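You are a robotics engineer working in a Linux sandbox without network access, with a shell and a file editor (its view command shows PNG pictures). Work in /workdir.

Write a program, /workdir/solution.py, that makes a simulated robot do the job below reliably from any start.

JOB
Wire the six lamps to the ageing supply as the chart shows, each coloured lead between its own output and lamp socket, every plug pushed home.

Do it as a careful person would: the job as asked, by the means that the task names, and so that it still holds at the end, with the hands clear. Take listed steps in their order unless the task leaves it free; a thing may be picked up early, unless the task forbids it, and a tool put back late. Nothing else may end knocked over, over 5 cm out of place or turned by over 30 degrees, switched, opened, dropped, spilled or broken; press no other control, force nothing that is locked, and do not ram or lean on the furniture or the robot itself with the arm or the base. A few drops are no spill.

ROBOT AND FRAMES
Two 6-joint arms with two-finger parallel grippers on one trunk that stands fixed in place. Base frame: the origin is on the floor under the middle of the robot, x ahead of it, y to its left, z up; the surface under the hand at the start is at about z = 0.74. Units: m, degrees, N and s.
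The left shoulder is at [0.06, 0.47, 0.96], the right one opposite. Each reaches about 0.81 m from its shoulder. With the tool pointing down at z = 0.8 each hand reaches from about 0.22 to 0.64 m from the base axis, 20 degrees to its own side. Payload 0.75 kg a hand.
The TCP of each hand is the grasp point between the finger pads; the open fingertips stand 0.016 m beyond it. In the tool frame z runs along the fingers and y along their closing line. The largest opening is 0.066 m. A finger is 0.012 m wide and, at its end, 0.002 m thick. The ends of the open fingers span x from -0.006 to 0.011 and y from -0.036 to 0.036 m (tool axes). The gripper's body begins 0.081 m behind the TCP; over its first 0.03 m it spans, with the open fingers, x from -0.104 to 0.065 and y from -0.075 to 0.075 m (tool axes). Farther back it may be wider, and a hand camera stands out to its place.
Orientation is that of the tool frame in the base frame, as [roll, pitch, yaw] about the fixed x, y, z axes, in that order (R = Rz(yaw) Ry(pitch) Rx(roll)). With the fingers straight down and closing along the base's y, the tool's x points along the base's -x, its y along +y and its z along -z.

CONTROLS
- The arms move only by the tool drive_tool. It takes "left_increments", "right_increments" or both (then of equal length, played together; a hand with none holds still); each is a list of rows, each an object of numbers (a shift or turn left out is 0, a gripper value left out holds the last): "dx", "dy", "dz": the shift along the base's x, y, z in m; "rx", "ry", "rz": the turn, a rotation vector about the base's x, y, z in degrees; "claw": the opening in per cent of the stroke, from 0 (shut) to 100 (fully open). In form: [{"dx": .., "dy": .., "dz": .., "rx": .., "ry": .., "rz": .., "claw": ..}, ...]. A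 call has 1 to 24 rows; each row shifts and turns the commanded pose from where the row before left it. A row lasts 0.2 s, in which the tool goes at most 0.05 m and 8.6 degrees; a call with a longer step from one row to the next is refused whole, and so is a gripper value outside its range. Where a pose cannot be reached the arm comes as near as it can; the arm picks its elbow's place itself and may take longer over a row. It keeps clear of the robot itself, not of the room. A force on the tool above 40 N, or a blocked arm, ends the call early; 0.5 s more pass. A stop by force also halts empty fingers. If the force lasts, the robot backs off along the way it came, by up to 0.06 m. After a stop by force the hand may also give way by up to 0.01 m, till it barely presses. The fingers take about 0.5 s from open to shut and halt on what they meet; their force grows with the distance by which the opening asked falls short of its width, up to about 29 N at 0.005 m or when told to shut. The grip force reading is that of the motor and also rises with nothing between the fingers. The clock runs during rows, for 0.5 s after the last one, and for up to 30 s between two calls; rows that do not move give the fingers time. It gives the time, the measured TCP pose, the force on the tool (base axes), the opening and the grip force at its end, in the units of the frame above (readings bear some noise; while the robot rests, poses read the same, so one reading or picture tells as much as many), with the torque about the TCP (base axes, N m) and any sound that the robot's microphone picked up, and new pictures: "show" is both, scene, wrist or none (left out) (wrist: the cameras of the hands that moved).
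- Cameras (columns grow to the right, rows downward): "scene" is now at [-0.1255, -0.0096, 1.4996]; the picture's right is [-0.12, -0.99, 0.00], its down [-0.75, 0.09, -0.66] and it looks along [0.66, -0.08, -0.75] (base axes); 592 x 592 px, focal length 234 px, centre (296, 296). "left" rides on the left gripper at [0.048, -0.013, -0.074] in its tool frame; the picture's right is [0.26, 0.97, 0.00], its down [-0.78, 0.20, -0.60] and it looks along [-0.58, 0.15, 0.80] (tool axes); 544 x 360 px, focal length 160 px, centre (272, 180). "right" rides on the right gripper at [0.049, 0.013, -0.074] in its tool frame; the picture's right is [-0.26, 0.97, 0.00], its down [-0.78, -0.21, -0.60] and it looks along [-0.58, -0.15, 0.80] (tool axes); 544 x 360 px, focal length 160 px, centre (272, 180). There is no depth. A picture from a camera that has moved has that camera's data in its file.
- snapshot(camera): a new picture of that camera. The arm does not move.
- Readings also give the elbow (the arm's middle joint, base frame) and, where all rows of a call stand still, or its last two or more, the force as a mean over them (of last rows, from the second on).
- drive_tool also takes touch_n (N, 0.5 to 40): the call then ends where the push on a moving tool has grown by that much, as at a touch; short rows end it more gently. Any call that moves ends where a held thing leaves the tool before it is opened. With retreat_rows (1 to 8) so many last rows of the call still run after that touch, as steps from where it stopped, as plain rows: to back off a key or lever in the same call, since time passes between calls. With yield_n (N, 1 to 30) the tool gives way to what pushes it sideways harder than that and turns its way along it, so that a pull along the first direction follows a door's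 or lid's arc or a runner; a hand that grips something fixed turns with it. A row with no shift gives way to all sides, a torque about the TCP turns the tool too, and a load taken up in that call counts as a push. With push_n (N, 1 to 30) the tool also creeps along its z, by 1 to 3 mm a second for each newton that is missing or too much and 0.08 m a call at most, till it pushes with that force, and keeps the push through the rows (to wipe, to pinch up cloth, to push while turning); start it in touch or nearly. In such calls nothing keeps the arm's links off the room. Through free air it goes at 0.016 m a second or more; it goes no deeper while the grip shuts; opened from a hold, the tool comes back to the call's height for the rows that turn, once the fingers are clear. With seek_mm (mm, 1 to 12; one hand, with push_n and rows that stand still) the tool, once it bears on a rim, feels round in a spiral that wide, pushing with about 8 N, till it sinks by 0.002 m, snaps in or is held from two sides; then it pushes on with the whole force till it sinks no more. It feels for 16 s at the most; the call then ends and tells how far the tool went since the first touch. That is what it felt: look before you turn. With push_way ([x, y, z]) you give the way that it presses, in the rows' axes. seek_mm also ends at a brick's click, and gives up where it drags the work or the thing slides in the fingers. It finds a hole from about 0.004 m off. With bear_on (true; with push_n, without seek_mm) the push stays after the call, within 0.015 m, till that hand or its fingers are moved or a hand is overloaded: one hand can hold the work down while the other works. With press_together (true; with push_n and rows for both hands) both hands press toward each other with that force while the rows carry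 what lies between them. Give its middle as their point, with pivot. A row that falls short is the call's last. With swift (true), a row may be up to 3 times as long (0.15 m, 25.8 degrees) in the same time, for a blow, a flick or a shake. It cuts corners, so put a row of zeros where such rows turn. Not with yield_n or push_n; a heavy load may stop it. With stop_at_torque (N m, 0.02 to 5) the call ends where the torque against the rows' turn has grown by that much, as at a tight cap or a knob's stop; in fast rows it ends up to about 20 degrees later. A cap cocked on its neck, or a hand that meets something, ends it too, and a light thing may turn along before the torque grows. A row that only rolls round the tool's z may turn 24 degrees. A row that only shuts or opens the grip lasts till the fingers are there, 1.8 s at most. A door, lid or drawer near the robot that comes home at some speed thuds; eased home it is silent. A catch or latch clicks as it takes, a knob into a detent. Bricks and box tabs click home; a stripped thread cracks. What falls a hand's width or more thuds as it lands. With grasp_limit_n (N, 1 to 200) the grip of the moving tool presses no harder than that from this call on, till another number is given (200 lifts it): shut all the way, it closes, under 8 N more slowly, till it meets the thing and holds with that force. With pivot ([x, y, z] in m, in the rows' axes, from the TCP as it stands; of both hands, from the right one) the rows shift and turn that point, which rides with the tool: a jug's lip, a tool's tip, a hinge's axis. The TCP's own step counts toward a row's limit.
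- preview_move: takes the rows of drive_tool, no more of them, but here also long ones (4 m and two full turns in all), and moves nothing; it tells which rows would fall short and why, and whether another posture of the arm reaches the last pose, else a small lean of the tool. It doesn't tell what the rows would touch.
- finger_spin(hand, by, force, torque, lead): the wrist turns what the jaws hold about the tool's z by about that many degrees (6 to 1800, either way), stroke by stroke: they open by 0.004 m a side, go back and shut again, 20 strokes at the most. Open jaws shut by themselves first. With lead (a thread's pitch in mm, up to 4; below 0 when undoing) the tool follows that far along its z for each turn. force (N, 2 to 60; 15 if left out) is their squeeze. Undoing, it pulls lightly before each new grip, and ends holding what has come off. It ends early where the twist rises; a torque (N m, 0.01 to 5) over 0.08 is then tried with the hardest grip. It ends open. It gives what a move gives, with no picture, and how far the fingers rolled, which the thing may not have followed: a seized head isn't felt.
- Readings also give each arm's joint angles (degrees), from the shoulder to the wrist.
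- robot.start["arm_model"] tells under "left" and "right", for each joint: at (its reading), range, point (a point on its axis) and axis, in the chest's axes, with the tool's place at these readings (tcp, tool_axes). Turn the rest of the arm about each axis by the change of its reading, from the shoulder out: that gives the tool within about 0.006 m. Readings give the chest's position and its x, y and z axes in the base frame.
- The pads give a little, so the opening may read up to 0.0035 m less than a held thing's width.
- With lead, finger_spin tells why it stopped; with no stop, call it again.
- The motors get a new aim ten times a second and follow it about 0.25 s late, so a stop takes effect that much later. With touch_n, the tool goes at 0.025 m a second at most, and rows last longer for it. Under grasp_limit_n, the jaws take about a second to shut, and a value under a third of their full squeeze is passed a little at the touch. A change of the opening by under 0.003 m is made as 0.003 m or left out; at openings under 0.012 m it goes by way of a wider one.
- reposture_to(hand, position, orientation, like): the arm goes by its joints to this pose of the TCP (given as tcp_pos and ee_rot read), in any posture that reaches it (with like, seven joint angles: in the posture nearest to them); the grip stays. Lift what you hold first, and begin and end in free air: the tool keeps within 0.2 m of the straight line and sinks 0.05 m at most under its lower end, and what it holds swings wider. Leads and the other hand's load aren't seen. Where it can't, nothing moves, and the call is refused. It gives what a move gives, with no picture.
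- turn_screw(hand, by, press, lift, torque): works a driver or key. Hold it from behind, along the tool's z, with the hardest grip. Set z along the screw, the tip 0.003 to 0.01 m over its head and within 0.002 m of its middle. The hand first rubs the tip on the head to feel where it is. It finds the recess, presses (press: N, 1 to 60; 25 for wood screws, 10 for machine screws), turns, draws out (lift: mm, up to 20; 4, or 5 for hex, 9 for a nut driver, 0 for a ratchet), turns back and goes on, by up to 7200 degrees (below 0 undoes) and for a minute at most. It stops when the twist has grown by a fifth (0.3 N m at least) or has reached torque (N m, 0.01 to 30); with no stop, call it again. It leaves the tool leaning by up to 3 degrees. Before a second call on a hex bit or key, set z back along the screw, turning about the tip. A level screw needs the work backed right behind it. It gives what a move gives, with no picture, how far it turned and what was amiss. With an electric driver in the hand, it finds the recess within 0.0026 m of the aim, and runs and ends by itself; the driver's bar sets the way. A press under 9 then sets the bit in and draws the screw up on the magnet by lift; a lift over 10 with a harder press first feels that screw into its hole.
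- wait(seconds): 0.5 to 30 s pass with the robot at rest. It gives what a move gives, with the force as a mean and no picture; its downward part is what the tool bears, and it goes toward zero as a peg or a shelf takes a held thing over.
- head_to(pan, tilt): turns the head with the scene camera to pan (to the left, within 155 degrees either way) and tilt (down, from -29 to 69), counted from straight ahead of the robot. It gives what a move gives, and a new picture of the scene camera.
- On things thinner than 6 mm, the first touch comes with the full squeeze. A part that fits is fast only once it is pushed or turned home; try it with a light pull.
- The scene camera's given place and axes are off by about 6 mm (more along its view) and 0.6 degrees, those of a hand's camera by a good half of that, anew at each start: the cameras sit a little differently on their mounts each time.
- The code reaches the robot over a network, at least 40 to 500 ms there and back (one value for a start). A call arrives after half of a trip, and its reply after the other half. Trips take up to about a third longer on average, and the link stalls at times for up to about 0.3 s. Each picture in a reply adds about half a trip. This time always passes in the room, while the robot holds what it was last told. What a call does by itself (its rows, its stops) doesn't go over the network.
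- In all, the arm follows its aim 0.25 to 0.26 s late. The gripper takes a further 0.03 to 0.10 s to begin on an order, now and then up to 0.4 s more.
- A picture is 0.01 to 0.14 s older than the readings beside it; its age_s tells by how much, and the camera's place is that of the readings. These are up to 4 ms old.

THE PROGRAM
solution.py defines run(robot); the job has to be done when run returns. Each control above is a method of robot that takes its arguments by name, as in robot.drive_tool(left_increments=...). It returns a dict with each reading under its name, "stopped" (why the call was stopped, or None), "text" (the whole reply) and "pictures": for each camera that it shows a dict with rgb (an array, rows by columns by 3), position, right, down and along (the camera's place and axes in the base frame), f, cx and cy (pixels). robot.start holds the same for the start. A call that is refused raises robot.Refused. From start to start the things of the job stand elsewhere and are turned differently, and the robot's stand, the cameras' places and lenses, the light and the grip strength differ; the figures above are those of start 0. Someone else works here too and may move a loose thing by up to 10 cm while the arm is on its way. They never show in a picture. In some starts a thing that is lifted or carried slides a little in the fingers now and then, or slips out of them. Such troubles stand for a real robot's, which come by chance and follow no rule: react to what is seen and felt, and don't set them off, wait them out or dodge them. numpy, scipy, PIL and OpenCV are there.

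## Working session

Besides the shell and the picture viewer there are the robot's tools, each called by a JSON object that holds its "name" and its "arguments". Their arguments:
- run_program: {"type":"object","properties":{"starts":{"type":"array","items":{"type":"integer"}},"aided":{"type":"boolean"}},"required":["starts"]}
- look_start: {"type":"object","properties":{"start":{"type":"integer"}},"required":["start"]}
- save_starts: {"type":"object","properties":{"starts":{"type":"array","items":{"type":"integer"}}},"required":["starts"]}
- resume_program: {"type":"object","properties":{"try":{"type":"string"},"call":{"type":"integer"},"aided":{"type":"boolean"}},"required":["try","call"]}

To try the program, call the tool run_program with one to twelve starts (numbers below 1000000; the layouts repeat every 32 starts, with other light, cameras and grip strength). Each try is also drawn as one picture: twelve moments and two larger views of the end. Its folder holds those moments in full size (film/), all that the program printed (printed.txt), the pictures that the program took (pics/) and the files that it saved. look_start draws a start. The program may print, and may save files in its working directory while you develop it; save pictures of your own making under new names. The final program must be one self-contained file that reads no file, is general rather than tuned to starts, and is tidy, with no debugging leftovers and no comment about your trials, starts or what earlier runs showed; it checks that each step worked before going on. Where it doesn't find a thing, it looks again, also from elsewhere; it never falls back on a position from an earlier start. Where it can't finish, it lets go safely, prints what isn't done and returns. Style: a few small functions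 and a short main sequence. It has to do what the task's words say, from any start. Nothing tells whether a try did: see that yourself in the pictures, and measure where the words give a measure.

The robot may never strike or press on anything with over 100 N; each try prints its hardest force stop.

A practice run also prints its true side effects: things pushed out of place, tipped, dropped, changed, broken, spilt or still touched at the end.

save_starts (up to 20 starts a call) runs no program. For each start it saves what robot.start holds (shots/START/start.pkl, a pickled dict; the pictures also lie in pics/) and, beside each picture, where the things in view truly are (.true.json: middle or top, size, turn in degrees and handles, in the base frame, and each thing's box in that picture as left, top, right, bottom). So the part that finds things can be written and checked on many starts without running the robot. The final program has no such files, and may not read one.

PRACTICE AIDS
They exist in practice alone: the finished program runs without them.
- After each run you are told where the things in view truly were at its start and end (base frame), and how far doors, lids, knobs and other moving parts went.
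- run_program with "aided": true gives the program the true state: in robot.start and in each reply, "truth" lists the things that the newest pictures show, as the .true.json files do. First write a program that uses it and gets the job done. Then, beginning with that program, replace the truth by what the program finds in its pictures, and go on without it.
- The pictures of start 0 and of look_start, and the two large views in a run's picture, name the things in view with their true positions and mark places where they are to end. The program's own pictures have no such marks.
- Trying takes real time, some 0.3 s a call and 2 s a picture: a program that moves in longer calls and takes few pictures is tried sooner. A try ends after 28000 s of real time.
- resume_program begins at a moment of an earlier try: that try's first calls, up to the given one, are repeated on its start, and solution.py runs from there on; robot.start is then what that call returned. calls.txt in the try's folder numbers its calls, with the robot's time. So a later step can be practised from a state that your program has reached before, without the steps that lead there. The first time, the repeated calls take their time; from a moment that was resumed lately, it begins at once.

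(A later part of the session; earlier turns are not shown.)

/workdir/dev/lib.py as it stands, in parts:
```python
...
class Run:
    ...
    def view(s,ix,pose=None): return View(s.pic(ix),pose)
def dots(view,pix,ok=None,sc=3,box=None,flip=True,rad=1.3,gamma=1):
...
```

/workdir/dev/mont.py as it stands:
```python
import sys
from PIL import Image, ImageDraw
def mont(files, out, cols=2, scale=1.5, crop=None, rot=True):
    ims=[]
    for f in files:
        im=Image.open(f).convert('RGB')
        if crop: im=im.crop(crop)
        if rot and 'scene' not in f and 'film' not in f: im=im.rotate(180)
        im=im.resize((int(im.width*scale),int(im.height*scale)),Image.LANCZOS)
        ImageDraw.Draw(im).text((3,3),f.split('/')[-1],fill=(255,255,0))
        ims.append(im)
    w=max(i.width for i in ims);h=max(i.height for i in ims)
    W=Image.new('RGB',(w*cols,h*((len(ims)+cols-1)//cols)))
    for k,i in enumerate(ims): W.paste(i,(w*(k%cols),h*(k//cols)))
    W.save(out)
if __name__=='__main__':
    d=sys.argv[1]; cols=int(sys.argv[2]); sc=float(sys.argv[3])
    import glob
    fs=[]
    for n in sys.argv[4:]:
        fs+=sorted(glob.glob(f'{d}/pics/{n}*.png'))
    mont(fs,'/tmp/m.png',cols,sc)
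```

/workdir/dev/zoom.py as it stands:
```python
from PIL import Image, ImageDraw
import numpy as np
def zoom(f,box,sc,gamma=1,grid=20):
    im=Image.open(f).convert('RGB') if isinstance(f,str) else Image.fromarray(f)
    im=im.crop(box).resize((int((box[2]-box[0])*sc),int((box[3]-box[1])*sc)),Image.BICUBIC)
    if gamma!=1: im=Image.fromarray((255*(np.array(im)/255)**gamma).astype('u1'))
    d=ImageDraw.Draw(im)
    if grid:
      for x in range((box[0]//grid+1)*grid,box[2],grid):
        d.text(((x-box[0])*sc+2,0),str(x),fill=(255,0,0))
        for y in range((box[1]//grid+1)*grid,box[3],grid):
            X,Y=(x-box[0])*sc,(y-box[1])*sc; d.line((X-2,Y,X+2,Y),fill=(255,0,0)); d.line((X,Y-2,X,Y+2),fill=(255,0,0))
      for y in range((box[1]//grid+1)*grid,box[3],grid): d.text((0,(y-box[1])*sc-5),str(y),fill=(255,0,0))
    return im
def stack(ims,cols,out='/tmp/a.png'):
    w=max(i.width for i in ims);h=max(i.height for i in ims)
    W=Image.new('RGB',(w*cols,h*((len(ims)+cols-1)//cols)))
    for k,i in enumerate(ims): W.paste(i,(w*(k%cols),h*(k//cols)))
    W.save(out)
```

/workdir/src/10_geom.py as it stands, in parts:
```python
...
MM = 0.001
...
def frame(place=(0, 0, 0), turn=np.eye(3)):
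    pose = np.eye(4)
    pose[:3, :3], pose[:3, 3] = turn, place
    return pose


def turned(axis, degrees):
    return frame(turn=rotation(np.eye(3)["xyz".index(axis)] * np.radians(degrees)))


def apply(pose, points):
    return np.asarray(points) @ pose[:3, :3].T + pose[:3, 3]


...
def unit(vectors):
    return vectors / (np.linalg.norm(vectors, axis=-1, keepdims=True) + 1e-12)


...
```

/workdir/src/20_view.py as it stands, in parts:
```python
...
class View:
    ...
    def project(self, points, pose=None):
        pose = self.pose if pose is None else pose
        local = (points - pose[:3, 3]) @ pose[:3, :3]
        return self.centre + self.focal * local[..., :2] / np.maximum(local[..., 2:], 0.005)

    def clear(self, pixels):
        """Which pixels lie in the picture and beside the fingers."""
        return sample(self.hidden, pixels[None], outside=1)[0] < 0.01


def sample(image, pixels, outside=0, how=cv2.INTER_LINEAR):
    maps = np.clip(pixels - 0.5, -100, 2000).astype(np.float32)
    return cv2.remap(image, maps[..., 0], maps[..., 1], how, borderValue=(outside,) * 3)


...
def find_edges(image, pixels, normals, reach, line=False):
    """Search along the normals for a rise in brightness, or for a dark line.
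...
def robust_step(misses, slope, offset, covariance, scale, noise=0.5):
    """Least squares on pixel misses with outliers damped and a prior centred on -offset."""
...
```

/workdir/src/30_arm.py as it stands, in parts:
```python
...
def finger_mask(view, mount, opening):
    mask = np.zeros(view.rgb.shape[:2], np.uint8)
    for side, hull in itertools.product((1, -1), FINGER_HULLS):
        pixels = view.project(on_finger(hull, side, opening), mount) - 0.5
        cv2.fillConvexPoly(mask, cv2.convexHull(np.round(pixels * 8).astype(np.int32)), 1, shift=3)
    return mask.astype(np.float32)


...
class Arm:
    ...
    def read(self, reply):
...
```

{"name": "run_program", "arguments": {"starts": [0], "aided": true}}

```text
start 0: the program ran to its end; ended at 133 s after 91 calls; force stops 0; side effects: none; picture: runs/007_start0/film.png
truly, at the start (base frame, m): red lead middle [0.268, -0.199, 0.743]; red plug middle [0.288, -0.057, 0.746], turned -13.0 degrees; red plug middle [0.33, -0.083, 0.746], turned -44.0 degrees; yellow lead middle [0.34, 0.19, 0.743]; yellow plug middle [0.385, 0.321, 0.746], turned -155.0 degrees; yellow plug middle [0.429, 0.297, 0.746], turned 76.0 degrees; green lead middle [0.342, -0.32, 0.743]; green plug middle [0.292, -0.447, 0.746], turned -101.0 degrees; green plug middle [0.34, -0.46, 0.746], turned 36.0 degrees; blue lead middle [0.438, 0.298, 0.743]; blue plug middle [0.381, 0.424, 0.746], turned -21.0 degrees; blue plug middle [0.429, 0.437, 0.746], turned -138.0 degrees; white lead middle [0.483, -0.359, 0.743]; white plug middle [0.417, -0.481, 0.746], turned -128.0 degrees; white plug middle [0.464, -0.496, 0.746], turned -86.0 degrees; orange lead middle [0.41, 0.059, 0.743]
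truly, at the end (base frame, m): red lead middle [0.268, -0.199, 0.743]; red plug middle [0.288, -0.057, 0.746], turned -13.0 degrees; red plug middle [0.33, -0.083, 0.746], turned -44.0 degrees; yellow lead middle [0.34, 0.19, 0.743]; yellow plug middle [0.385, 0.321, 0.746], turned -155.0 degrees; yellow plug middle [0.429, 0.297, 0.746], turned 76.0 degrees; green lead middle [0.342, -0.32, 0.743]; green plug middle [0.292, -0.447, 0.746], turned -101.0 degrees; green plug middle [0.34, -0.46, 0.746], turned 36.0 degrees; blue lead middle [0.438, 0.298, 0.743]; blue plug middle [0.381, 0.424, 0.746], turned -21.0 degrees; blue plug middle [0.429, 0.437, 0.746], turned -138.0 degrees; white lead middle [0.483, -0.359, 0.743]; white plug middle [0.417, -0.481, 0.746], turned -128.0 degrees; white plug middle [0.464, -0.496, 0.746], turned -86.0 degrees; orange lead middle [0.41, 0.059, 0.743]
t 10 119 117 True [0.87 0.24 0.4 ] [ 0.16 -0.29  0.09]
[41] move err [ 0.41  2.07 -3.76] [ 1.91 -1.18  0.33]
[42] again err [-1.36 -2.92 -3.59] [-0.61  0.54 -0.03]
[43] cal right 6 0 0 False [0. 0. 0.] [0. 0. 0.]
[44] move err [-0.04  0.94  2.32] [ 0.42 -0.49  0.12]
[45] again err [-0.54 -1.32 -2.29] [-0.61  0.54  0.15]
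[46] cal right 7 0 0 False [0. 0. 0.] [0. 0. 0.]
[47] move err [1.91 0.55 3.02] [ 0.37 -0.32 -0.06]
[48] again err [-0.29 -0.29 -1.88] [ 0.2   0.05 -0.17]
[49] cal right 8 0 0 False [0. 0. 0.] [0. 0. 0.]
[50] move err [-2.8   1.48 -3.14] [-0.59 -0.23 -0.12]
[51] again err [3.13 2.99 2.26] [ 0.53 -0.41  0.31]
[52] cal right 9 2 0 False [-0.01  0.01 -0.02] [0.   0.01 0.  ]
[53] move err [ 3.17 -1.8   2.43] [-0.58 -1.14  0.17]
[54] again err [-4.69 -0.61 -2.93] [-0.27  1.25  0.1 ]
[55] cal right 10 57 51 True [0.21 0.48 0.21] [ 0.01 -0.12  0.08]
[58] move err [ 0.41 -4.59  1.95] [-1.82 -0.94 -0.2 ]
[59] again err [-2.43  2.86 -1.88] [0.73 0.19 0.19]
[60] cal left 11 0 0 False [0. 0. 0.] [0. 0. 0.]
[61] move err [ 1.13 -0.34  1.06] [-0.2  -0.2  -0.01]
[62] again err [-0.89  1.09 -1.64] [ 0.3   0.33 -0.02]
[63] cal left 12 0 0 False [0. 0. 0.] [0. 0. 0.]
[64] move err [ 1.08 -1.72  2.19] [-0.61 -0.41 -0.33]
[65] again err [-1.47  0.86 -0.66] [0.34 0.02 0.42]
[66] cal left 13 0 0 False [0. 0. 0.] [0. 0. 0.]
[67] move err [-0.29  0.6  -2.25] [ 0.96 -0.18  0.26]
[68] again err [ 2.31 -2.72  2.3 ] [-0.55 -0.07 -0.89]
[69] cal left 14 8 8 False [0.39 0.09 0.67] [-0.03 -0.13  0.03]
[70] move err [2.52 0.96 0.8 ] [ 0.59 -1.45  0.55]
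[71] again err [-3.83  1.36 -3.92] [ 0.51  1.12 -0.56]
[72] cal left 15 51 43 True [0.36 0.4  0.43] [-0.   -0.1   0.06]
[75] move err [ 1.54  3.49 -1.41] [ 1.56 -2.    0.54]
[76] again err [-5.65 -1.81 -2.66] [-0.36  1.48  0.36]
[77] cal right 11 8 0 False [0. 0. 0.] [0. 0. 0.]
[78] move err [ 0.79  0.93 -0.08] [ 0.31 -0.11 -0.33]
[79] again err [ 0.42 -1.84  1.58] [-0.43 -0.46 -0.18]
[80] cal right 12 6 0 False [0. 0. 0.] [0. 0. 0.]
[81] move err [-0.53  0.58 -1.17] [0.32 0.28 0.34]
[82] again err [ 1.03 -0.71  0.41] [-0.19 -0.21 -0.22]
[83] cal right 13 2 0 False [0. 0. 0.] [0. 0. 0.]
[84] move err [-3.65  1.45 -4.42] [-0.84  0.1  -0.68]
[85] again err [3.26 1.1  4.58] [ 0.39 -0.63  1.01]
[86] cal right 14 9 9 False [0.26 0.01 0.33] [ 0.03 -0.05 -0.02]
[87] move err [ 2.08 -2.59  0.6 ] [-1.4  -1.15 -0.23]
[88] again err [-4.24  1.36 -2.66] [0.31 0.83 0.6 ]
[89] cal right 15 51 44 True [1.12 0.52 1.53] [-0.07 -0.17 -0.04]
```

```bash
cd /workdir && head -60 runs/007_start0/printed.txt | cut -c1-400; cat runs/007_start0/calls.txt | head -30 | cut -c1-200; ls runs/007_start0/pics
```

```text
[3] station [550. -40. 740.] [0. 0. 0.]
[5] mount True [-1.64 -1.26  1.8 ]
[6] cal left 2 389 389 True [13.29  6.83 -1.88] [-0.42 -1.13  1.06]
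[8] cal left 3 414 412 True [-1.94  0.16 -0.68] [-0.04 -0.01 -0.1 ]
[10] cal left 4 458 450 True [-2.   -0.22 -1.19] [-0.15  0.82  0.09]
[12] cal left 5 307 307 True [1.65 0.13 0.32] [ 0.29 -0.27 -0.16]
[12] errors [ 0.1   0.44  0.17 -2.05  1.09  3.  ] [11.09  7.08  0.7 ] [-0.02 -0.04 -0.23 -0.1  -0.43 -0.35]
[15] mount True [-0.85  2.67 -1.49]
[16] cal right 2 434 433 True [ 8.85 17.15 -1.57] [-0.81 -2.09  1.31]
[18] cal right 3 413 412 True [-1.5   0.13 -1.26] [ 0.34  0.03 -0.11]
[20] cal right 4 467 465 True [-1.51  2.35 -0.58] [ 0.53  0.14 -0.46]
[22] cal right 5 297 294 True [ 1.61 -0.44 -0.21] [-0.54 -0.41  0.19]
[22] errors [ 0.45  0.77 -0.39 -3.24  0.33  2.08] [ 5.7  11.23 -0.66] [-0.09 -0.05  0.34 -0.63  0.11  0.09]
[23] <class 'list'> [{'name': 'red lead', 'centre': [0.268, -0.199, 0.743], 'corners': [[0.213, -0.275, 0.741], [0.245, -0.289, 0.742], [0.323, -0.109, 0.746], [0.285, -0.083, 0.746]], 'top_z': 0.747}, {'name': 'red plug', 'centre': [0.288, -0.057, 0.746], 'size': [0.013, 0.013, 0.038], 'yaw': -13.0, 'tilt': 90, 'foot_top_z': [0.74, 0.753]}]
[23] {'red': [array([-0.26, -0.02,  0.01]), array([-0.22, -0.04,  0.01])], 'yellow': [array([-0.17,  0.36,  0.01]), array([-0.12,  0.34,  0.01])], 'green': [array([-0.26, -0.41,  0.01]), array([-0.21, -0.42,  0.01])], 'blue': [array([-0.17,  0.46,  0.01]), array([-0.12,  0.48,  0.01])], 'white': [array([-0.13, -0.44,  0.01]), array([-0.09, -0.46,  0.01])]}
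[24] move err [ 2.15 -3.27 -0.06] [-2.12 -0.4   0.15]
[25] again err [-0.8   1.86 -1.56] [0.32 0.2  0.02]
[26] cal left 6 51 48 True [-0.13 -1.22  0.45] [-0.48 -0.08 -0.15]
[27] move err [-1.46 -0.89 -0.79] [ 0.05  0.12 -0.31]
[28] again err [1.57 0.03 1.84] [-0.11 -0.26  0.75]
[29] cal left 7 19 14 False [ 0.01  0.01 -0.21] [ 0.    0.01 -0.  ]
[30] move err [ 0.84 -0.74 -0.33] [-0.09  0.16 -0.42]
[31] again err [-0.51  1.21  0.27] [ 0.27 -0.27 -0.33]
[32] cal left 8 5 5 False [0.13 0.   0.33] [ 0.01 -0.03  0.01]
[33] move err [-0.45  0.22 -3.11] [ 0.9  -0.45  0.42]
[34] again err [ 0.96 -1.64  2.6 ] [-0.51 -0.08 -0.23]
[35] cal left 9 66 63 True [0.15 0.94 0.01] [0.02 0.01 0.15]
[36] move err [ 2.52 -0.22  0.61] [ 0.5  -1.41 -0.31]
[37] again err [-1.93  2.   -3.3 ] [0.37 0.59 0.08]
[38] cal left 10 119 117 True [0.87 0.24 0.4 ] [ 0.16 -0.29  0.09]
[41] move err [ 0.41  2.07 -3.76] [ 1.91 -1.18  0.33]
[42] again err [-1.36 -2.92 -3.59] [-0.61  0.54 -0.03]
[43] cal right 6 0 0 False [0. 0. 0.] [0. 0. 0.]
[44] move err [-0.04  0.94  2.32] [ 0.42 -0.49  0.12]
[45] again err [-0.54 -1.32 -2.29] [-0.61  0.54  0.15]
[46] cal right 7 0 0 False [0. 0. 0.] [0. 0. 0.]
[47] move err [1.91 0.55 3.02] [ 0.37 -0.32 -0.06]
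[48] again err [-0.29 -0.29 -1.88] [ 0.2   0.05 -0.17]
[49] cal right 8 0 0 False [0. 0. 0.] [0. 0. 0.]
[50] move err [-2.8   1.48 -3.14] [-0.59 -0.23 -0.12]
[51] again err [3.13 2.99 2.26] [ 0.53 -0.41  0.31]
[52] cal right 9 2 0 False [-0.01  0.01 -0.02] [0.   0.01 0.  ]
[53] move err [ 3.17 -1.8   2.43] [-0.58 -1.14  0.17]
[54] again err [-4.69 -0.61 -2.93] [-0.27  1.25  0.1 ]
[55] cal right 10 57 51 True [0.21 0.48 0.21] [ 0.01 -0.12  0.08]
[58] move err [ 0.41 -4.59  1.95] [-1.82 -0.94 -0.2 ]
[59] again err [-2.43  2.86 -1.88] [0.73 0.19 0.19]
[60] cal left 11 0 0 False [0. 0. 0.] [0. 0. 0.]
[61] move err [ 1.13 -0.34  1.06] [-0.2  -0.2  -0.01]
[62] again err [-0.89  1.09 -1.64] [ 0.3   0.33 -0.02]
[63] cal left 12 0 0 False [0. 0. 0.] [0. 0. 0.]
[64] move err [ 1.08 -1.72  2.19] [-0.61 -0.41 -0.33]
[65] again err [-1.47  0.86 -0.66] [0.34 0.02 0.42]
[66] cal left 13 0 0 False [0. 0. 0.] [0. 0. 0.]
[67] move err [-0.29  0.6  -2.25] [ 0.96 -0.18  0.26]
[68] again err [ 2.31 -2.72  2.3 ] [-0.55 -0.07 -0.89]
[69] cal left 14 8 8 False [0.39 0.09 0.67] [-0.03 -0.13  0.03]
[70] move err [2.52 0.96 0.8 ] [ 0.59 -1.45  0.55]
[71] again err [-3.83  1.36 -3.92] [ 0.51  1.12 -0.56]
[72] cal left 15 51 43 True [0.36 0.4  0.43] [-0.   -0.1   0.06]
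1 3.9 s drive_tool
2 6.0 s drive_tool
3 7.4 s head_to
4 11.8 s drive_tool
5 12.1 s snapshot
6 12.7 s snapshot
7 14.9 s drive_tool
8 15.2 s snapshot
9 18.3 s drive_tool
10 18.6 s snapshot
11 20.2 s drive_tool
12 20.6 s snapshot
13 24.0 s drive_tool
14 27.0 s drive_tool
15 27.4 s snapshot
16 27.9 s snapshot
17 30.3 s drive_tool
18 30.6 s snapshot
19 33.8 s drive_tool
20 34.1 s snapshot
21 36.2 s drive_tool
22 36.6 s snapshot
23 39.9 s drive_tool
24 43.2 s drive_tool
25 44.2 s drive_tool
26 44.5 s snapshot
27 46.0 s drive_tool
28 47.0 s drive_tool
29 47.3 s snapshot
30 48.5 s drive_tool
000_left.json
000_left.png
000_right.json
000_right.png
000_scene.json
000_scene.png
004_scene.json
004_scene.png
006_left.json
006_left.png
007_left.json
007_left.png
010_left.json
010_left.png
013_left.json
013_left.png
015_left.json
015_left.png
019_right.json
019_right.png
020_right.json
020_right.png
023_right.json
023_right.png
025_right.json
025_right.png
028_right.json
028_right.png
033_left.json
033_left.png
036_left.json
036_left.png
040_left.json
040_left.png
044_left.json
044_left.png
047_left.json
047_left.png
054_right.json
054_right.png
057_right.json
057_right.png
061_right.json
061_right.png
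065_right.json
065_right.png
068_right.json
068_right.png
075_left.json
075_left.png
078_left.json
078_left.png
082_left.json
082_left.png
086_left.json
086_left.png
089_left.json
089_left.png
096_right.json
096_right.png
099_right.json
099_right.png
103_right.json
103_right.png
106_right.json
106_right.png
110_right.json
110_right.png
```

```bash
cd /workdir && python3 dev/mont.py runs/007_start0 3 1.1 036 040 044 047 057 061 065 068 082 099 103 106
```

```text
(no output)
```

View /tmp/m.png

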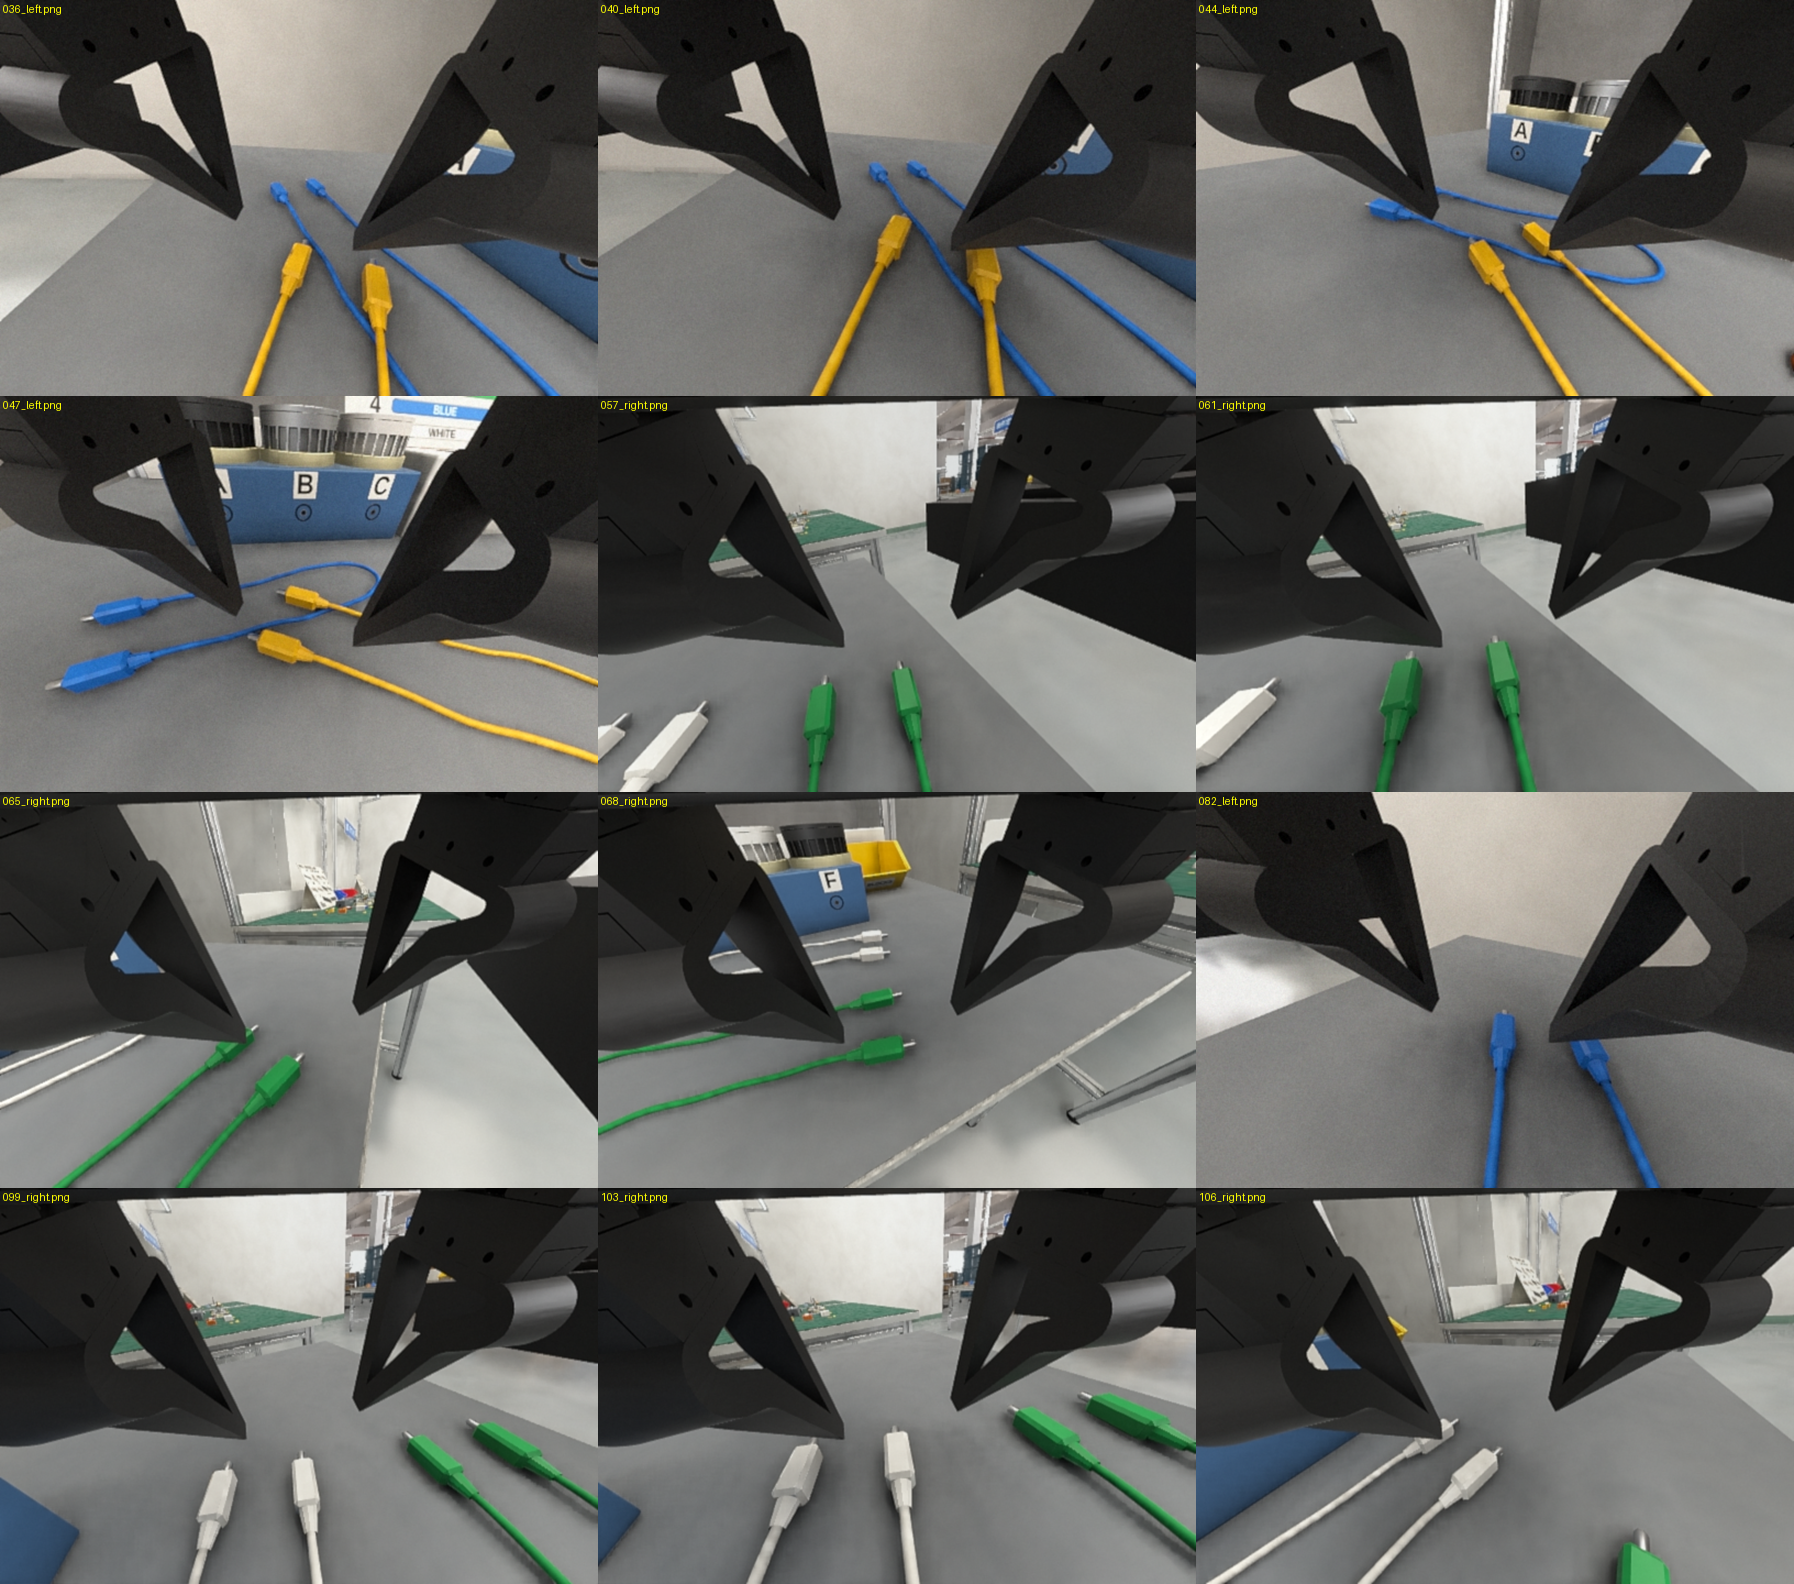

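```bash
cd /workdir/dev && cat > t2.py <<'EOF'
from lib import *
R=Run(7)
ims=[]
for kind,ix,d in R.notes:
    if kind!='plug': continue
    v=R.view(ix,d['pose'])
    c=v.project(d['p'])
    if ix in [('left',8),('left',10),('left',9),('right',8),('right',10),('right',9),('right',13),('left',15),('right',15),('left',13),('left',14),('right',14)]:
        box=(c[0]-50,c[1]-50,c[0]+50,c[1]+50)
        ims.append(dots(v,[c],sc=4.5,box=box).resize((450,450)))
stack(ims,4)
EOF
python3 t2.py
```

```text
(no output)
```

View /tmp/a.png

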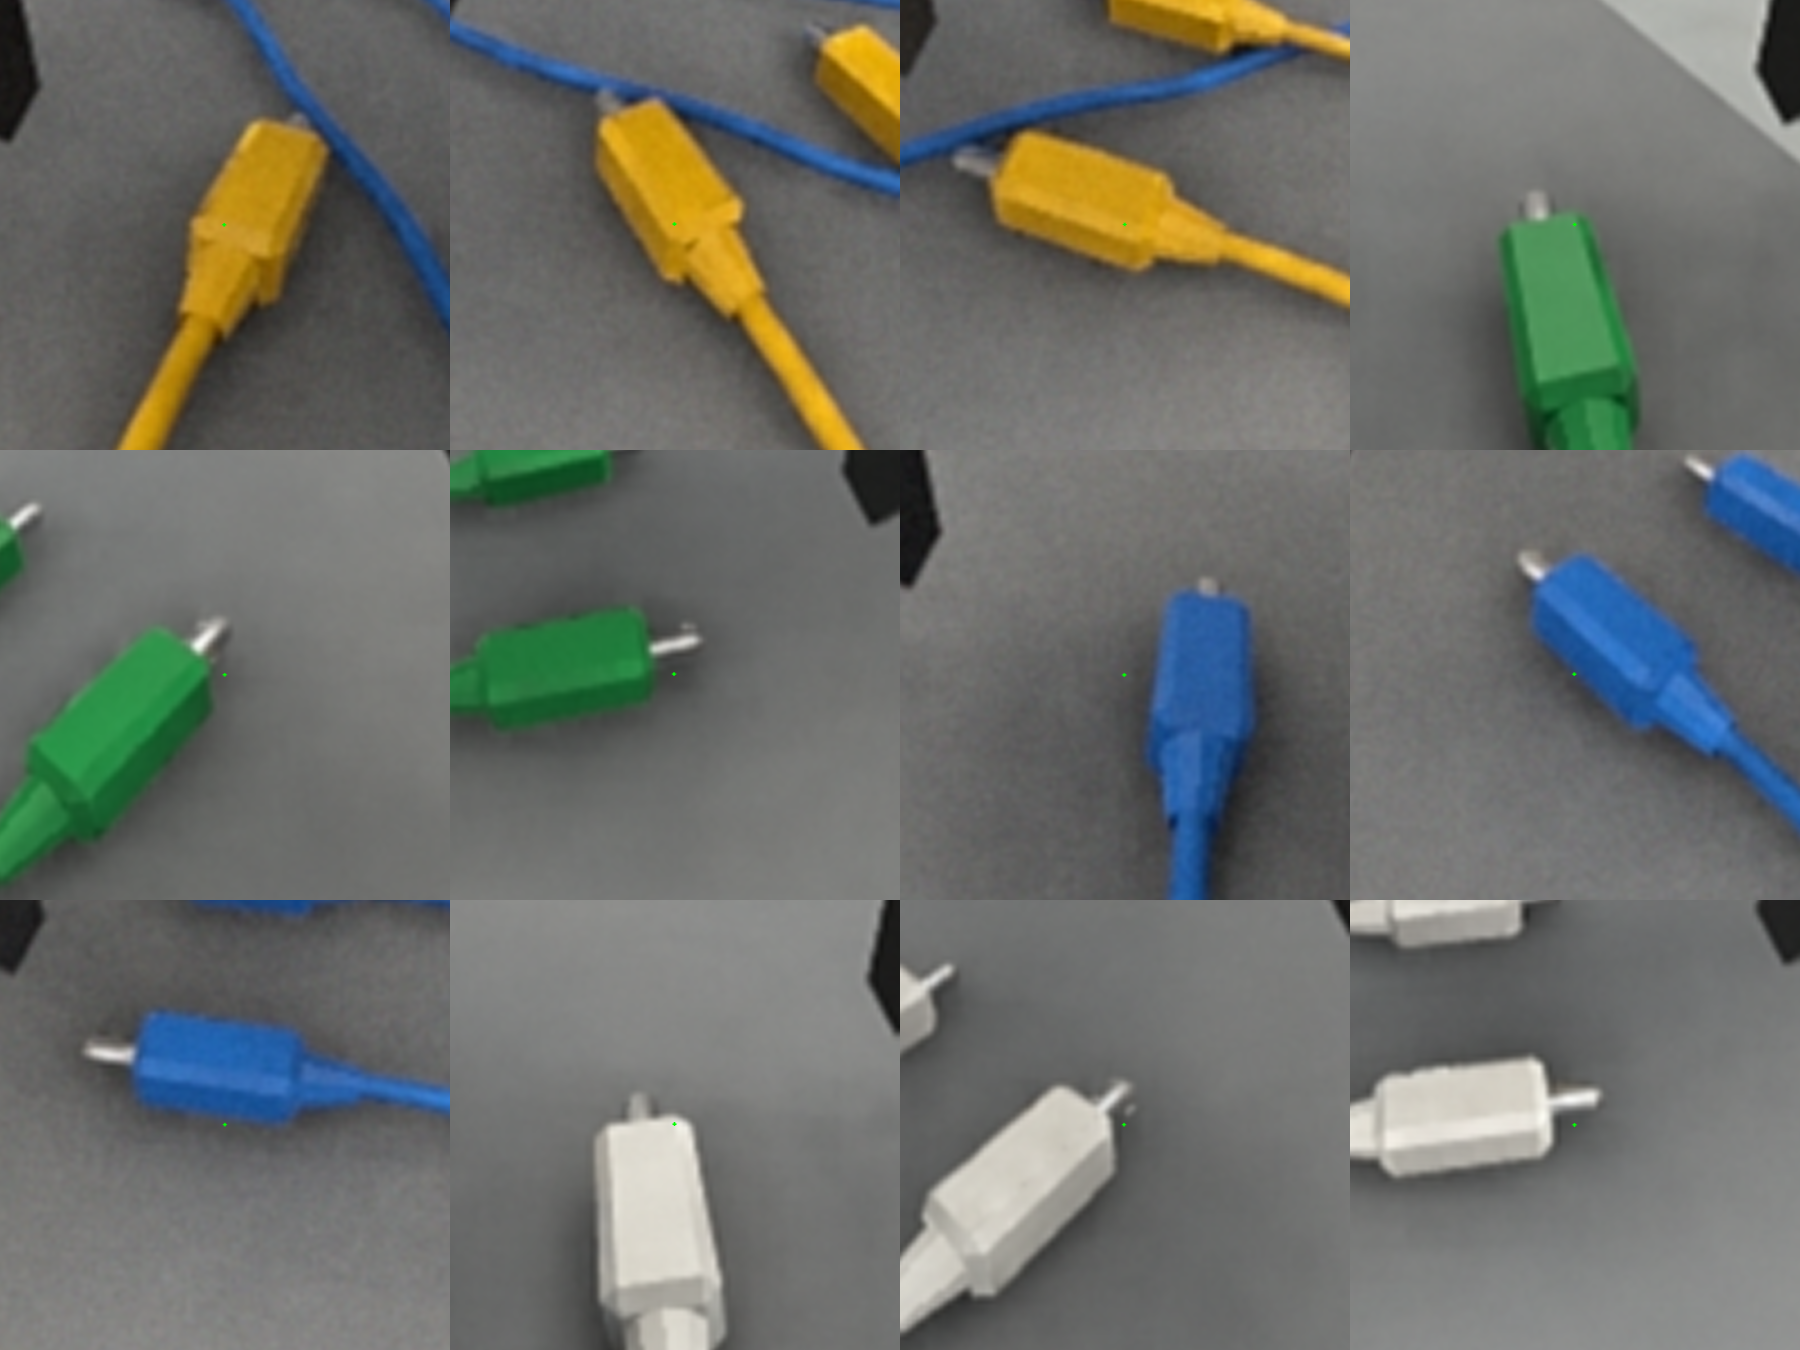

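```bash
cd /workdir/dev && cat > plugfit.py <<'EOF'
from lib import *
from scipy.optimize import least_squares
def octagon(x,h,c): return [(x,sy*a,sz*b) for sy in(1,-1) for sz in(1,-1) for a,b in((h,h-c),(h-c,h))]
def circle(x,r,n=8,ph=0.5): return [(x,r*np.cos((k+ph)*2*np.pi/n),r*np.sin((k+ph)*2*np.pi/n)) for k in range(n)]
def model(m):
    h,c,L,f,cl,r0,r1=m
    return [MM*np.array(octagon(0,h-f,c*0.6)+octagon(-f,h,c)+octagon(-L+f,h,c)+octagon(-L,h-f,c*.6)), MM*np.array(circle(-L,r0)+circle(-L-cl,r1))]
def chroma(rgb,col):
    r,g,b=np.moveaxis(rgb,-1,0)
    return {'yellow':(r+g)/2-b,'blue':b-r,'green':g-r,'white':(r+g+b)/3}[col]
def outline(view,pose,parts):
    pix=[view.project(apply(pose,p)).astype(np.float32) for p in parts]
    hulls=[cv2.convexHull(p,returnPoints=False)[:,0] for p in pix]
    rows=[]
    for k,(p,h) in enumerate(zip(pix,hulls)):
        for a,b in zip(h,np.roll(h,-1)):
            d=p[b]-p[a]; L=np.linalg.norm(d); n=int(L/1.5)
            nr=unit(np.array([d[1],-d[0]]))
            if nr@(p[a]-p.mean(0))<0: nr=-nr
            for t in (np.arange(n)+.5)/max(n,1):
                u=p[a]+t*d
                if all(cv2.pointPolygonTest(pix[j][hulls[j]],tuple(map(float,u)),True)<-1.5 for j in range(len(parts)) if j!=k):
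                    rows.append((k,a,b,t,*nr))
    return np.array(rows)
def pts(parts,rows):
    return np.array([parts[int(k)][int(a)]*(1-t)+parts[int(k)][int(b)]*t for k,a,b,t,_,_ in rows])
R=Run(7)
V=[]
for kind,ix,d in R.notes:
    if kind!='plug': continue
    v=R.view(ix,d['pose']); v.hidden=finger_mask(v,np.linalg.inv(d['tool'])@d['pose'],d['opening'])
    v.c=chroma(v.rgb,d['col']).copy(); V.append((ix,v,d))
m=np.array([6.5,1.5,28,1,10,4.5,3.])
def P(p): return frame((p[0]*MM,p[1]*MM,6.5*MM))@turned('z',p[2])
init=[]
for ix,v,d in V:
    best=None; parts=model(m)
    for th in d['hd']+np.arange(-20,21,5):
        p0=np.r_[d['p'][:2]*1000+14*np.array([np.cos(np.radians(th)),np.sin(np.radians(th))]),th]
        rows=outline(v,P(p0),parts); X=apply(P(p0),pts(parts,rows))
        sh=np.stack(np.meshgrid(np.arange(-18,19),np.arange(-18,19),[0]),-1).reshape(-1,3)*MM
        px=v.project(X+sh[:,None]); s=(sample(v.c,px-1.5*rows[:,4:])-sample(v.c,px+1.5*rows[:,4:])).mean(1)
        if best is None or s.max()>best[0]: best=(s.max(),p0+sh[s.argmax()]*1000)
    init.append(best[1])
x=np.r_[m,np.ravel(init)]
for it,reach in enumerate((4,3,2,2,1.5,1.5)):
    obs=[]
    for k,(ix,v,d) in enumerate(V):
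        parts=model(x[:7]); pose=P(x[7+3*k:10+3*k]); rows=outline(v,pose,parts)
        px=v.project(apply(pose,pts(parts,rows)))
        f,s=find_edges(v.c,px,-rows[:,4:],reach); ok=(s>5)&v.clear(px)
        obs.append((rows[ok],f[ok]))
    def res(x):
        parts=model(x[:7])
        return np.concatenate([((v.project(apply(P(x[7+3*k:10+3*k]),pts(parts,obs[k][0])))-obs[k][1])*obs[k][0][:,4:]).sum(1) for k,(ix,v,d) in enumerate(V)])
    r=least_squares(res,x,loss='cauchy',f_scale=0.4,max_nfev=6); x=r.x
    print(x[:7],np.median(np.abs(r.fun))*1.48)
ims=[]
for k,(ix,v,d) in enumerate(V):
    print(ix,d['col'],x[7+3*k:10+3*k])
    pose=P(x[7+3*k:10+3*k]); parts=model(x[:7]); px=v.project(apply(pose,pts(parts,obs[k][0])))
    pin=v.project(apply(pose,MM*np.array([(a,0,0) for a in (0,5,10,15)]))); c=px.mean(0)
    if k%5>=2: ims.append(dots(v,np.r_[px,pin],sc=5,box=(c[0]-45,c[1]-45,c[0]+45,c[1]+45)).resize((450,450)))
stack(ims,4)
EOF
time python3 plugfit.py
```

```text
[ 6.5  1.5 28.   1.  10.   4.5  3. ] 1.0833847340978533
[ 6.5  1.5 28.   1.  10.   4.5  3. ] 1.042247797452365
[ 6.5  1.5 28.   1.  10.   4.5  3. ] 0.9644046248234149
[ 6.5  1.5 28.   1.  10.   4.5  3. ] 0.9644046248234149
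[ 6.5  1.5 28.   1.  10.   4.5  3. ] 0.8872961004753174
[ 6.5  1.5 28.   1.  10.   4.5  3. ] 0.8872961004753174
('left', 6) yellow [-151.    379.12   60.  ]
('left', 7) yellow [-152.    376.12   60.  ]
('left', 8) yellow [-152.    376.12   60.  ]
('left', 9) yellow [-153.    377.12   60.  ]
('left', 10) yellow [-153.    379.12   60.  ]
('right', 6) green [-252.62 -408.52 -105.  ]
('right', 7) green [-252.62 -407.52 -105.  ]
('right', 8) green [-252.62 -405.52 -105.  ]
('right', 9) green [-251.62 -406.52 -105.  ]
('right', 10) green [-252.62 -404.52 -105.  ]
('left', 11) blue [-162.62  482.52  105.  ]
('left', 12) blue [-162.62  481.52  105.  ]
('left', 13) blue [-162.62  480.52  105.  ]
('left', 14) blue [-164.62  481.52  105.  ]
('left', 15) blue [-163.62  481.52  105.  ]
('right', 11) white [-128.79 -441.16 -110.  ]
('right', 12) white [-128.79 -439.16 -110.  ]
('right', 13) white [-128.79 -440.16 -110.  ]
('right', 14) white [-128.79 -439.16 -110.  ]
('right', 15) white [-128.79 -439.16 -110.  ]
real	0m7.719s
user	0m7.342s
sys	0m0.934s
```

View /tmp/a.png

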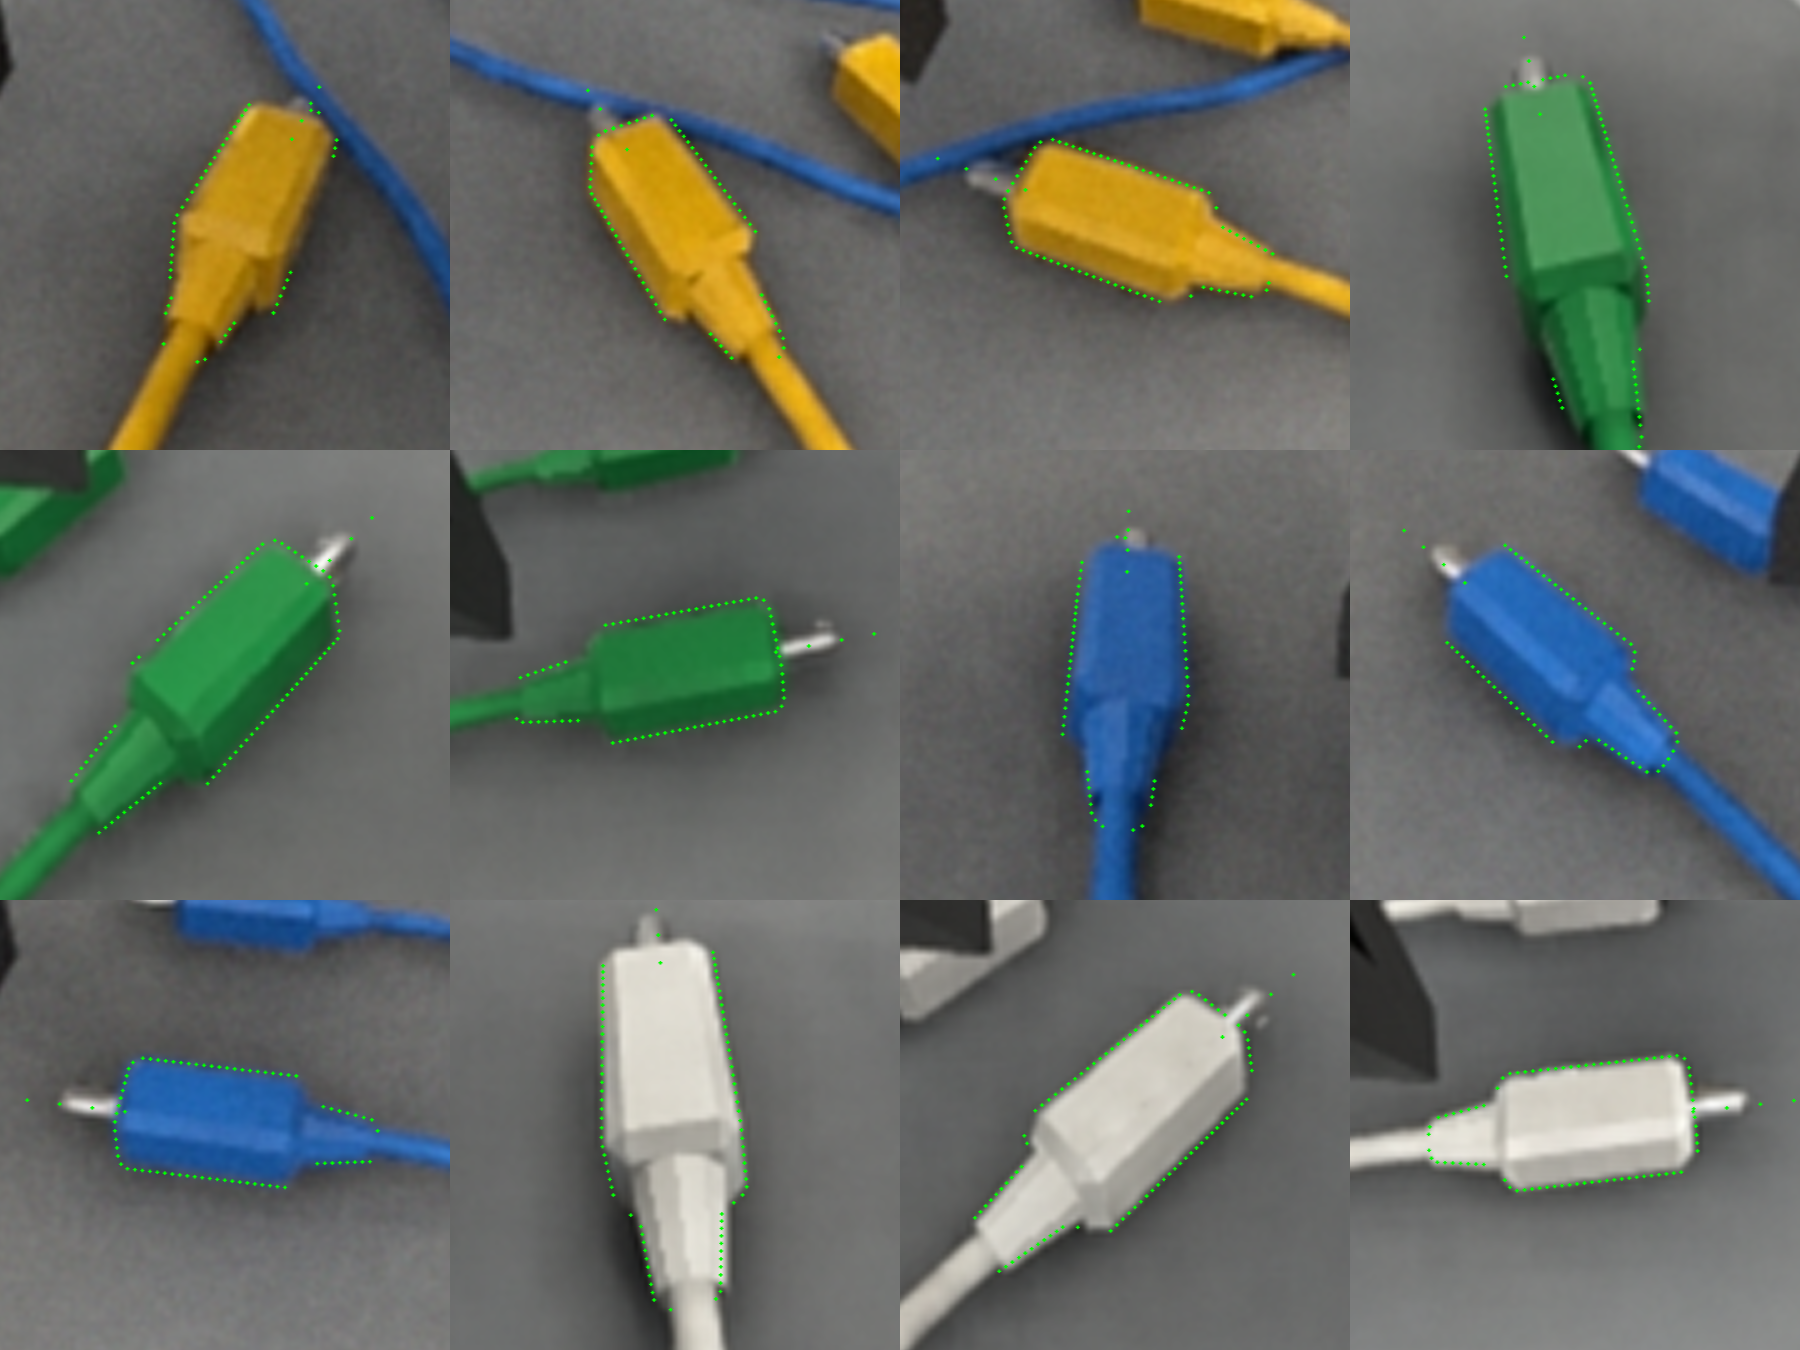

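```bash
cd /workdir/dev && python3 - <<'EOF'
s=open('plugfit.py').read()
s=s.replace("""    r=least_squares(res,x,loss='cauchy',f_scale=0.4,max_nfev=6); x=r.x
    print(x[:7],np.median(np.abs(r.fun))*1.48)""","""    r0=res(x); Jm=np.stack([(res(x+d)-r0)/1e-3 for d in 1e-3*np.eye(len(x))],1)
    st,_=robust_step(r0,Jm,np.zeros(len(x)),np.eye(len(x))*4,reach/2); x=x+st
    print(x[:7],np.median(np.abs(res(x)))*1.48,len(r0))""").replace("(4,3,2,2,1.5,1.5)","(4,3,3,2,2,1.5,1.5)")
open('plugfit.py','w').write(s)
EOF
time python3 plugfit.py
```

```text
[ 6.23  1.84 27.    1.79  9.89  5.04  2.62] 0.32451025245545023 1757
[ 6.28  1.92 27.17  1.92  9.74  4.89  2.83] 0.24554894256721366 1622
[ 6.28  1.92 27.22  1.97  9.62  4.87  2.86] 0.2511453477342993 1637
[ 6.3   1.96 27.27  1.99  9.53  4.83  2.91] 0.24434492234828634 1621
[ 6.3   1.95 27.25  1.98  9.53  4.82  2.93] 0.24072172944582412 1619
[ 6.31  1.98 27.16  1.95  9.59  4.83  2.93] 0.23682565391743537 1609
[ 6.31  1.98 27.12  1.94  9.61  4.83  2.93] 0.23454103460568676 1599
('left', 6) yellow [-151.81  378.18   60.75]
('left', 7) yellow [-152.29  376.75   61.21]
('left', 8) yellow [-152.39  375.84   60.64]
('left', 9) yellow [-153.21  377.82   60.89]
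('left', 10) yellow [-153.23  378.97   61.14]
('right', 6) green [-252.78 -408.45 -104.36]
('right', 7) green [-252.29 -407.14 -104.24]
('right', 8) green [-252.76 -405.57 -104.25]
('right', 9) green [-251.62 -406.4  -104.21]
('right', 10) green [-252.89 -404.9  -104.74]
('left', 11) blue [-162.24  483.07  103.41]
('left', 12) blue [-162.03  481.36  103.65]
('left', 13) blue [-161.85  480.14  103.48]
('left', 14) blue [-163.68  480.81  103.3 ]
('left', 15) blue [-163.16  481.93  103.61]
('right', 11) white [-128.11 -441.2  -108.63]
('right', 12) white [-128.23 -439.29 -108.5 ]
('right', 13) white [-127.66 -438.82 -108.39]
('right', 14) white [-128.28 -439.26 -108.29]
('right', 15) white [-128.29 -438.61 -108.95]
real	0m7.962s
user	0m8.101s
sys	0m0.705s
```

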